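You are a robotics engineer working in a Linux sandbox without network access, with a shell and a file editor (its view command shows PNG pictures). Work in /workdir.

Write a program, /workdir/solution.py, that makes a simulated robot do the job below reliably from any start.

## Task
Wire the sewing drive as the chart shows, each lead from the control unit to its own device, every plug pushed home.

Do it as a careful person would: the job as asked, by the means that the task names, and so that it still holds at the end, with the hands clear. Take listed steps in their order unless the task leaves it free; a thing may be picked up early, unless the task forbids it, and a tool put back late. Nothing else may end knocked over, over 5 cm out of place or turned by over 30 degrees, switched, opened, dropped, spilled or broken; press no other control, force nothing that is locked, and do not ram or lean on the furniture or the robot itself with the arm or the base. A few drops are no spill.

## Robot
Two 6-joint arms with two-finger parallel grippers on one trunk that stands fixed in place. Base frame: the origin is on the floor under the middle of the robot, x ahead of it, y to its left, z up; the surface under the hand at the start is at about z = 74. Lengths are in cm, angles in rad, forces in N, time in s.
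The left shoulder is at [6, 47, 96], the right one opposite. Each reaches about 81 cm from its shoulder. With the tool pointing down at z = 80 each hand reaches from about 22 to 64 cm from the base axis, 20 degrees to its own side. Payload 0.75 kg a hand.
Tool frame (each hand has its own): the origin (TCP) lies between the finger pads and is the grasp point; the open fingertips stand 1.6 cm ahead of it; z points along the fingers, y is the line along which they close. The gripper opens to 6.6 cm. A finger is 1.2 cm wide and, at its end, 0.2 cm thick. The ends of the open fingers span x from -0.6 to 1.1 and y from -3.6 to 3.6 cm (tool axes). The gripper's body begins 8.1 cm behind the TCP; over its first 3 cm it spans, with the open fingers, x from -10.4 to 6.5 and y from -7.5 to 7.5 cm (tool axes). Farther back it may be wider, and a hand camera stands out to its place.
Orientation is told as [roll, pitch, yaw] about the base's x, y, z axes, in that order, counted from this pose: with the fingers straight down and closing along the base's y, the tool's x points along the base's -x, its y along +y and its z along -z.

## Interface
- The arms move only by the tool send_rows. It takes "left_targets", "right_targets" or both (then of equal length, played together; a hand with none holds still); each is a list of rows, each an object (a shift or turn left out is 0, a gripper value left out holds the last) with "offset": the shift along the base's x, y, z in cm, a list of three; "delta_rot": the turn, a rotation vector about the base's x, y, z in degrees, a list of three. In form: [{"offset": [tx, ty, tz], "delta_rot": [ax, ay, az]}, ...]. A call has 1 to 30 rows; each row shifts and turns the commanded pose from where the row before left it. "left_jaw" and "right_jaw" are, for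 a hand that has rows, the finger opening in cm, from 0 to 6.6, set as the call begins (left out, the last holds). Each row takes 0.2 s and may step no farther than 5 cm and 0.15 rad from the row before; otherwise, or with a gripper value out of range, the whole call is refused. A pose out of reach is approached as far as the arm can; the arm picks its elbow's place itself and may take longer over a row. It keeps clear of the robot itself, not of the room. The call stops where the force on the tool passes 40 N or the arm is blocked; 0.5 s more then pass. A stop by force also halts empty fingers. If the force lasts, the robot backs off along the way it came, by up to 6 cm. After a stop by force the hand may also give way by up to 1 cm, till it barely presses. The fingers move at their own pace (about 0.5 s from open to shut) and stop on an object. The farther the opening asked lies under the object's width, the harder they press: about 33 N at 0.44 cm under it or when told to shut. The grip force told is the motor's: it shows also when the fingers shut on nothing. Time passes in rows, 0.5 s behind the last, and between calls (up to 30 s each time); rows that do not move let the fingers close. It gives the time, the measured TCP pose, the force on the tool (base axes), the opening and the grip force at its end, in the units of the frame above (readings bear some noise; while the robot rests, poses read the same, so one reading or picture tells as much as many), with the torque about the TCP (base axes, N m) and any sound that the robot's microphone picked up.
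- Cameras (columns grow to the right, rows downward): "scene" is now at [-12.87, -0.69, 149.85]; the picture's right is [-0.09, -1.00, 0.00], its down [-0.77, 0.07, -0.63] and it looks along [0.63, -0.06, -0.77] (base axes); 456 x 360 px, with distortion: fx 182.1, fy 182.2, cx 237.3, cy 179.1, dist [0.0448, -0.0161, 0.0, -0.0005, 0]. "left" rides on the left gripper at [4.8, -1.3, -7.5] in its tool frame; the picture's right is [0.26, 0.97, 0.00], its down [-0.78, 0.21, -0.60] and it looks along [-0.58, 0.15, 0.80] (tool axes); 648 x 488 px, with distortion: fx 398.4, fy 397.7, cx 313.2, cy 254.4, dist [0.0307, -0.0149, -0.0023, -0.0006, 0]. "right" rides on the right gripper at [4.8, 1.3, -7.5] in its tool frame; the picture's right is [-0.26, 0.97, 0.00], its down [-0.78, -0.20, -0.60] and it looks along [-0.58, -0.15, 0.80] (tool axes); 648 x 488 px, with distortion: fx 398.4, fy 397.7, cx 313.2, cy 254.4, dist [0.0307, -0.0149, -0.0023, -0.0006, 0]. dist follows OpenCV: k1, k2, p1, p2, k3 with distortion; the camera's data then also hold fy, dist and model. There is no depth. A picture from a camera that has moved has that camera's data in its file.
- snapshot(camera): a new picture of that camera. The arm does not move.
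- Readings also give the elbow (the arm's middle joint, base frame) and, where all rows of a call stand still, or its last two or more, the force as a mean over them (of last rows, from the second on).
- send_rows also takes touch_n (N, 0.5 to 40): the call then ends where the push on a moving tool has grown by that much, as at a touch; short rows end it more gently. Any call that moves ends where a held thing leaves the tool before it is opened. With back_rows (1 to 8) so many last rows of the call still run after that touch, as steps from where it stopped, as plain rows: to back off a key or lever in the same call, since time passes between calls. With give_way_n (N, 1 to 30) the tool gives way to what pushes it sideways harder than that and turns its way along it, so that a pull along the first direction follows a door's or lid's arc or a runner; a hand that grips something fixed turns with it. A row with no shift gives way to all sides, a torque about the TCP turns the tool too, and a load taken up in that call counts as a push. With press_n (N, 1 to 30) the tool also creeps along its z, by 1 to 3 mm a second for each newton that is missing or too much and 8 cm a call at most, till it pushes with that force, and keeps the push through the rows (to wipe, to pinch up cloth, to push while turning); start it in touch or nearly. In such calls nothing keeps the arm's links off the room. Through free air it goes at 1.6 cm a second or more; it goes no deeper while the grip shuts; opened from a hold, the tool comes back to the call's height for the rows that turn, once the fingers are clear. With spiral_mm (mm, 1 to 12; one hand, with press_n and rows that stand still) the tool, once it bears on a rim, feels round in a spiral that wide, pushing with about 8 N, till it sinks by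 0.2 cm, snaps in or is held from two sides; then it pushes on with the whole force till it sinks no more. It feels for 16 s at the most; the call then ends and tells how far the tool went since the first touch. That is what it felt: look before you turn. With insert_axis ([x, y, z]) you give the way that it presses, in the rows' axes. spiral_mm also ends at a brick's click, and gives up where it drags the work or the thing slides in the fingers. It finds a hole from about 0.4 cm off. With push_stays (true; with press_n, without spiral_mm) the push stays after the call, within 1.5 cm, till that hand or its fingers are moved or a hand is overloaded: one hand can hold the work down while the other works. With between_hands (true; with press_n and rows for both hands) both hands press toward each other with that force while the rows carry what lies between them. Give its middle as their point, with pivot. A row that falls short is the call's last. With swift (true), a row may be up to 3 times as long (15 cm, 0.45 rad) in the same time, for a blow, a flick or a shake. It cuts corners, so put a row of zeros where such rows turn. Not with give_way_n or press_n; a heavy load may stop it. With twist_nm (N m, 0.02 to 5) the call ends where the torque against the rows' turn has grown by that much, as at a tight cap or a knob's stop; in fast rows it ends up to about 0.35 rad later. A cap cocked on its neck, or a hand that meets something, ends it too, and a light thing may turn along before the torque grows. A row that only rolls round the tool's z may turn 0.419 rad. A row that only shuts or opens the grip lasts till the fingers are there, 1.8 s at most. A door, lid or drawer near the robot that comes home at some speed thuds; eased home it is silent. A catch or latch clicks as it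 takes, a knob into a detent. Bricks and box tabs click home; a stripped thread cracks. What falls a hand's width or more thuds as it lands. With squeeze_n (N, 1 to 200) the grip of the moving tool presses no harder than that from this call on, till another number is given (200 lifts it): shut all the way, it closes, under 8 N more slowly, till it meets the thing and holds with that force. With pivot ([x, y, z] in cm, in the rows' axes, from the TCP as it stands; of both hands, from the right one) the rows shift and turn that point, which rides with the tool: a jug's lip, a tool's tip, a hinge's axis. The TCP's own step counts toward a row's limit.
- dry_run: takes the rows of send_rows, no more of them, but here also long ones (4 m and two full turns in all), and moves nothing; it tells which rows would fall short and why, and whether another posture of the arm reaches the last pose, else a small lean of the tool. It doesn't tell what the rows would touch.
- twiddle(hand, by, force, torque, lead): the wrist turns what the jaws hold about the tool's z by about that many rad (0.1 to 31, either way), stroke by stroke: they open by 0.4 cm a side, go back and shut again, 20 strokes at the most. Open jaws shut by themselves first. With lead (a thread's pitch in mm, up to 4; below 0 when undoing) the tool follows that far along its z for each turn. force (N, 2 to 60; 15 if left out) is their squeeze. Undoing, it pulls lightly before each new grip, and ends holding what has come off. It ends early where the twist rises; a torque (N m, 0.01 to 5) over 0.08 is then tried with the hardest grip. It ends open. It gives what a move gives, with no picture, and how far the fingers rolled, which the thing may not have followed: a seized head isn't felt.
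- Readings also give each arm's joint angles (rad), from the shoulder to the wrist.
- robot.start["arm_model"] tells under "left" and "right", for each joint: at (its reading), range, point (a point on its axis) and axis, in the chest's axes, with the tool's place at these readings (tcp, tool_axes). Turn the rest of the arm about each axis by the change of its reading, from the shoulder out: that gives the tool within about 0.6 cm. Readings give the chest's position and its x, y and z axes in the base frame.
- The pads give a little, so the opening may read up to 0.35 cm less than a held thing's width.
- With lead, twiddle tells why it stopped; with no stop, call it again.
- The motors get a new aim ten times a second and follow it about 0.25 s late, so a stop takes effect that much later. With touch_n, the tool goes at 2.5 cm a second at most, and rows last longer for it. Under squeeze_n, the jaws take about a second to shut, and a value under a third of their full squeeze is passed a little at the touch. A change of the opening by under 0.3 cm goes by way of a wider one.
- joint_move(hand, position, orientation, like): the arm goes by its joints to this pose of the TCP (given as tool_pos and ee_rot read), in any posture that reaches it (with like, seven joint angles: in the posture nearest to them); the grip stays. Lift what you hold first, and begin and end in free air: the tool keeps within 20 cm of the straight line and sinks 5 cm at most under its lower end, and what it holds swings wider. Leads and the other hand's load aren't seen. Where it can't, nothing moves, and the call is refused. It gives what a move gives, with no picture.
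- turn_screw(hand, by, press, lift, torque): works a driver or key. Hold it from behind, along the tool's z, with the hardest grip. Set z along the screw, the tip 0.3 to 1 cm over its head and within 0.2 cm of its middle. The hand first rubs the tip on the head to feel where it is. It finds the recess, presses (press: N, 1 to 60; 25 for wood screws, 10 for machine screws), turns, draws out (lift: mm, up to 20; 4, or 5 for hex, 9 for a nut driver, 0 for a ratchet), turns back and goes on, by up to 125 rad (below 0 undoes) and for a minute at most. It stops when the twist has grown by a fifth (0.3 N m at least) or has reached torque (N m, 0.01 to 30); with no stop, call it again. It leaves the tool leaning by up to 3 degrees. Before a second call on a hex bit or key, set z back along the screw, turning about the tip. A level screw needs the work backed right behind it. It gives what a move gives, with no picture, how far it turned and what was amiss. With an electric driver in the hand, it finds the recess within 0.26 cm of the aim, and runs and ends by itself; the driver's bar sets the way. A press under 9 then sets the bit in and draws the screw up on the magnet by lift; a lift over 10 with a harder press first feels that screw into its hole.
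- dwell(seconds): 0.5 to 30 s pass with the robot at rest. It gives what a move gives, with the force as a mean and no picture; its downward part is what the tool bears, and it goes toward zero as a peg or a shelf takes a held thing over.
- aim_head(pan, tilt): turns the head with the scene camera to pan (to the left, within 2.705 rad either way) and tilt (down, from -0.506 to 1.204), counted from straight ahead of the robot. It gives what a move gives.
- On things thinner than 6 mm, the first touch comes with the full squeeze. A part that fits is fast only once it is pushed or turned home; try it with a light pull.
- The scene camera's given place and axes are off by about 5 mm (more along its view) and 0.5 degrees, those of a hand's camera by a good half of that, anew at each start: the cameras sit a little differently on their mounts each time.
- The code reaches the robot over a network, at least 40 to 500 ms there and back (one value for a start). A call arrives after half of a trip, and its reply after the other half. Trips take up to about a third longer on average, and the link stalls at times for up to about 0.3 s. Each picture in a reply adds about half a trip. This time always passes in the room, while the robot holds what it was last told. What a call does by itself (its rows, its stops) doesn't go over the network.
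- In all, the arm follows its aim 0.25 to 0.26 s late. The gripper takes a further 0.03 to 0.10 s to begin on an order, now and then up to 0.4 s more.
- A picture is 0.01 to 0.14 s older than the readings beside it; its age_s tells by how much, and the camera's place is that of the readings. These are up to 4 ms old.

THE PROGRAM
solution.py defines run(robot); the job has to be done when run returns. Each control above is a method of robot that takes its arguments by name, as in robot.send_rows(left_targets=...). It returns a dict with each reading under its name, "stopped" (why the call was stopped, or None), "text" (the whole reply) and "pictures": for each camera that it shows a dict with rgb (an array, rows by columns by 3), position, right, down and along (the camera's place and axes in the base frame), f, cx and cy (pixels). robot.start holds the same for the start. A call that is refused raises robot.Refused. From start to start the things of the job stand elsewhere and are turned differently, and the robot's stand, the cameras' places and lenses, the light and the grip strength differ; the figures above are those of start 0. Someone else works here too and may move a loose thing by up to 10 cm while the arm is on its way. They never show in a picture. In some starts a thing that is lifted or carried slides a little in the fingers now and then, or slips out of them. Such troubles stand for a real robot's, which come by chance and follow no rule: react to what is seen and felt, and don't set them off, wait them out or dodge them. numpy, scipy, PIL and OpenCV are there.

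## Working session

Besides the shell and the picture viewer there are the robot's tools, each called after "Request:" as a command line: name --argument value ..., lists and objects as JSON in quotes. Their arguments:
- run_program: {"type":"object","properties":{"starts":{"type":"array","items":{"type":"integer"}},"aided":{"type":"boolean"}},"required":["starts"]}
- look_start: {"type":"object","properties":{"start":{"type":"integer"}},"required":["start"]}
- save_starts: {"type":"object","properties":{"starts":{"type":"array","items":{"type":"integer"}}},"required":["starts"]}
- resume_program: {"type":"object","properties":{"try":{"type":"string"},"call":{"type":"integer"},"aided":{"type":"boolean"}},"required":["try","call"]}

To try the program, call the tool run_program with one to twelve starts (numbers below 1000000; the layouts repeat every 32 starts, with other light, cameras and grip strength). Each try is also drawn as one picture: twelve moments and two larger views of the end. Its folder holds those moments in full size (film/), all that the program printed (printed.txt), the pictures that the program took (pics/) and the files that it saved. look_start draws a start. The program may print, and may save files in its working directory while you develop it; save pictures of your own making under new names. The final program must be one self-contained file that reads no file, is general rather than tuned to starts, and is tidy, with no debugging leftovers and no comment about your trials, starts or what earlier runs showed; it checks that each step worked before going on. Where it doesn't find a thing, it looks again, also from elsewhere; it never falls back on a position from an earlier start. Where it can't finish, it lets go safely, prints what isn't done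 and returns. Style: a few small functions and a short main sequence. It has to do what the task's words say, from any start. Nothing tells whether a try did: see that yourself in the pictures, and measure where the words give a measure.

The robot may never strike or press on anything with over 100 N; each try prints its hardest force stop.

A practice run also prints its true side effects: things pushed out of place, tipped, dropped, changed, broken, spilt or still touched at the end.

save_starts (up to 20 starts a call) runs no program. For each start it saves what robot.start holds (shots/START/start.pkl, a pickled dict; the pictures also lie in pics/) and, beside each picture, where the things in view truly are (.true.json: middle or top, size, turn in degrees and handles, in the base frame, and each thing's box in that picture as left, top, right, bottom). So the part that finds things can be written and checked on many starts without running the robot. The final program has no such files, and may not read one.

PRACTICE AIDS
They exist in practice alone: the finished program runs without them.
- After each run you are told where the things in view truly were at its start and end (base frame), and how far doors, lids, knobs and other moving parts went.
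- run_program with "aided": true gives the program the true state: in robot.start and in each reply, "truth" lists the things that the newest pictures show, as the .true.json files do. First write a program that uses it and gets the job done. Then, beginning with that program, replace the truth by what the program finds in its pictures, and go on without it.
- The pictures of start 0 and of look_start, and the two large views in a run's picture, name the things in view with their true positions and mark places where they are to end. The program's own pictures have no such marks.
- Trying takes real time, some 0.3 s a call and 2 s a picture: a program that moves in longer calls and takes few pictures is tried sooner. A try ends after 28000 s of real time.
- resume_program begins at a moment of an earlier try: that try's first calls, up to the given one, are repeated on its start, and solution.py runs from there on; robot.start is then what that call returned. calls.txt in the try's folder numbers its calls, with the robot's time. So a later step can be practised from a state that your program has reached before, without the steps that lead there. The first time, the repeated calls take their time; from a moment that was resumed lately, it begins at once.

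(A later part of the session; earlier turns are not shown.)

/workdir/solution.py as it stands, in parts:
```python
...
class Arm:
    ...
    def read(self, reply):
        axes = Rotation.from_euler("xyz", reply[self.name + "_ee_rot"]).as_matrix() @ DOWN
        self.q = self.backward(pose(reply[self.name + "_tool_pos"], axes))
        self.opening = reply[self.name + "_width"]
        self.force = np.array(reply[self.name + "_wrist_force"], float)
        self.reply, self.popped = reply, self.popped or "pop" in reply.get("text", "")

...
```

View /workdir/v/a.png

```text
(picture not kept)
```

View /workdir/v/b.png

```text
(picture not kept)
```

```bash
cd /workdir && cmp solution.py final_v14.py && echo same && wc -l solution.py && python -c "import ast,sys; ast.parse(open('solution.py').read()); print('parses')" && grep -nE "open\(|pickle|imwrite|imread|np\.save|np\.load|truth|\.save\(" solution.py; grep -nE "^(import|from) " solution.py; grep -niE "start [0-9]|trial|earlier run|debug|TODO" solution.py; ls -la --time-style=full-iso solution.py; ls | head -100; tail -80 solution.py
```

```text
same
2003 solution.py
parses
7:from collections import namedtuple
8:from copy import copy
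9:from itertools import combinations, permutations, product
11:import cv2
12:import numpy as np
13:from scipy.optimize import linear_sum_assignment
14:from scipy.spatial import ConvexHull
15:from scipy.spatial.transform import Rotation
354:        trials = [shifted(view.camera, (x, y, 0)) @ pose(d * Z, turn(roll * Z))
356:        starts += search_model(model, view, trials, int(np.clip(1500 * swing + 40 * shift.max(), 24, 96)))
-rw-r--r-- 1 agent agent 104341 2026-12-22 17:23:19.316052646 +0000 solution.py
__pycache__
build.py
closing.py
dev.py
devrun.py
devtools.py
e1.py
e2.py
e3.py
e40.py
e50.py
e51.py
e52.py
e53.py
e54.py
e60.py
e61.py
e62.py
e63.py
e64.py
e65.py
e66.py
e67.py
ed.py
ev.sh
final.py
final_v10.py
final_v12.py
final_v13.py
final_v14.py
fit0.pkl
fit1.pkl
fit2.pkl
fit4.pkl
grid.py
homefits.pkl
kin.py
land.py
last.py
mont.py
mos.py
o1.txt
o2.txt
pics
plot.py
pushes.py
replay.py
res332.py
rng.sh
runs
seg.py
sfm.py
sfm0.pkl
sfm0r.pkl
shots
shots.py
solution.py
some.py
src
src_v1
src_v10
src_v11
src_v12
src_v13
src_v14
src_v2
src_v3
src_v4
src_v5
src_v6
src_v7
src_v8
src_v9
start0
stub.py
t1.py
t10.py
t11.py
t12.py
t13.py
t14.py
t15.py
t16.py
t17.py
t18.py
t19.py
t2.py
t20.py
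t21.py
t22.py
t23.py
t3.py
t30.py
t31.py
t32.py
t33.py
t34.py
t4.py
t40.py
t41.py
            raise Trouble(f"the {self.colour} plug does not come out of its socket")
        self.socket, self.arm.popped = None, False

    def give_up(self):
        """Lays down what the hand may still hold, and lifts the hand away."""
        for attempt in range(3):
            self.arm.relax()
            aloft = self.arm.holds() and self.lifted and self.socket is None
            try:
                return self.put_down(self.way_back) if aloft and attempt < 2 else self.let_go()
            except Trouble as trouble:
                print(trouble)


# ---------------------------------------------------------------- the job

def carry_out(place, job):
    errand, table, plug = Errand(place, job), place.table, job.grasp.plug
    table.forget(plug)
    table.disturb()
    try:
        errand.perform()
    except Trouble as trouble:
        print(trouble)
        place.planner.failed.append(job.grasp)
        errand.give_up()
    if errand.lifted:
        table.cables[plug.colour][:] = False
    if errand.socket is not None:
        place.inspect(errand.lead, errand.socket, errand.arm.look(), SLACK + 0.05 if errand.latched else -np.inf)
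    seated = errand.socket in errand.lead.home
    errand.lead.setbacks = 0 if seated else errand.lead.setbacks + (1 if errand.lifted else 0.6)
    place.planner.in_hand = errand.lead if errand.lifted else place.planner.in_hand
    if errand.lead.empty_sockets() and not place.ajar:
        for near in errand.spots[::-1] or [errand.arm.tool()]:
            place.look_at_table(near[:3, 3])
        place.search(near[:3, 3])


def survey(place):
    """Finds the drive, reads the chart and looks for the leads."""
    for arm in place.arms:
        place.get_bearings(arm)
    place.assign_leads()
    place.search(place.arms[1].tool()[:3, 3])
    return True


def do_next_job(place):
    """True once there is nothing more that can be done."""
    if (place.heard_a_pop() or not place.undone()) and place.all_still_home() and not place.undone():
        return True
    job = place.choose_job()
    return job is NO_JOB or carry_out(place, job)


def clear_hands(place):
    for arm in place.arms:
        place.park(arm)
    return True


def persist(step, place, times):
    """Repeats a step till it tells that it is through."""
    for _ in range(times):
        try:
            if step(place):
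                return True
        except Trouble as trouble:
            print(trouble)
    return False


def run(robot):
    cv2.setNumThreads(1)
    place = Workplace(robot)
    if persist(survey, place, 3):
        persist(do_next_job, place, 70)
    persist(clear_hands, place, 3)
    print("\n".join(place.undone()) or ("all plugs are home" if place.leads else "nothing is wired"))
```

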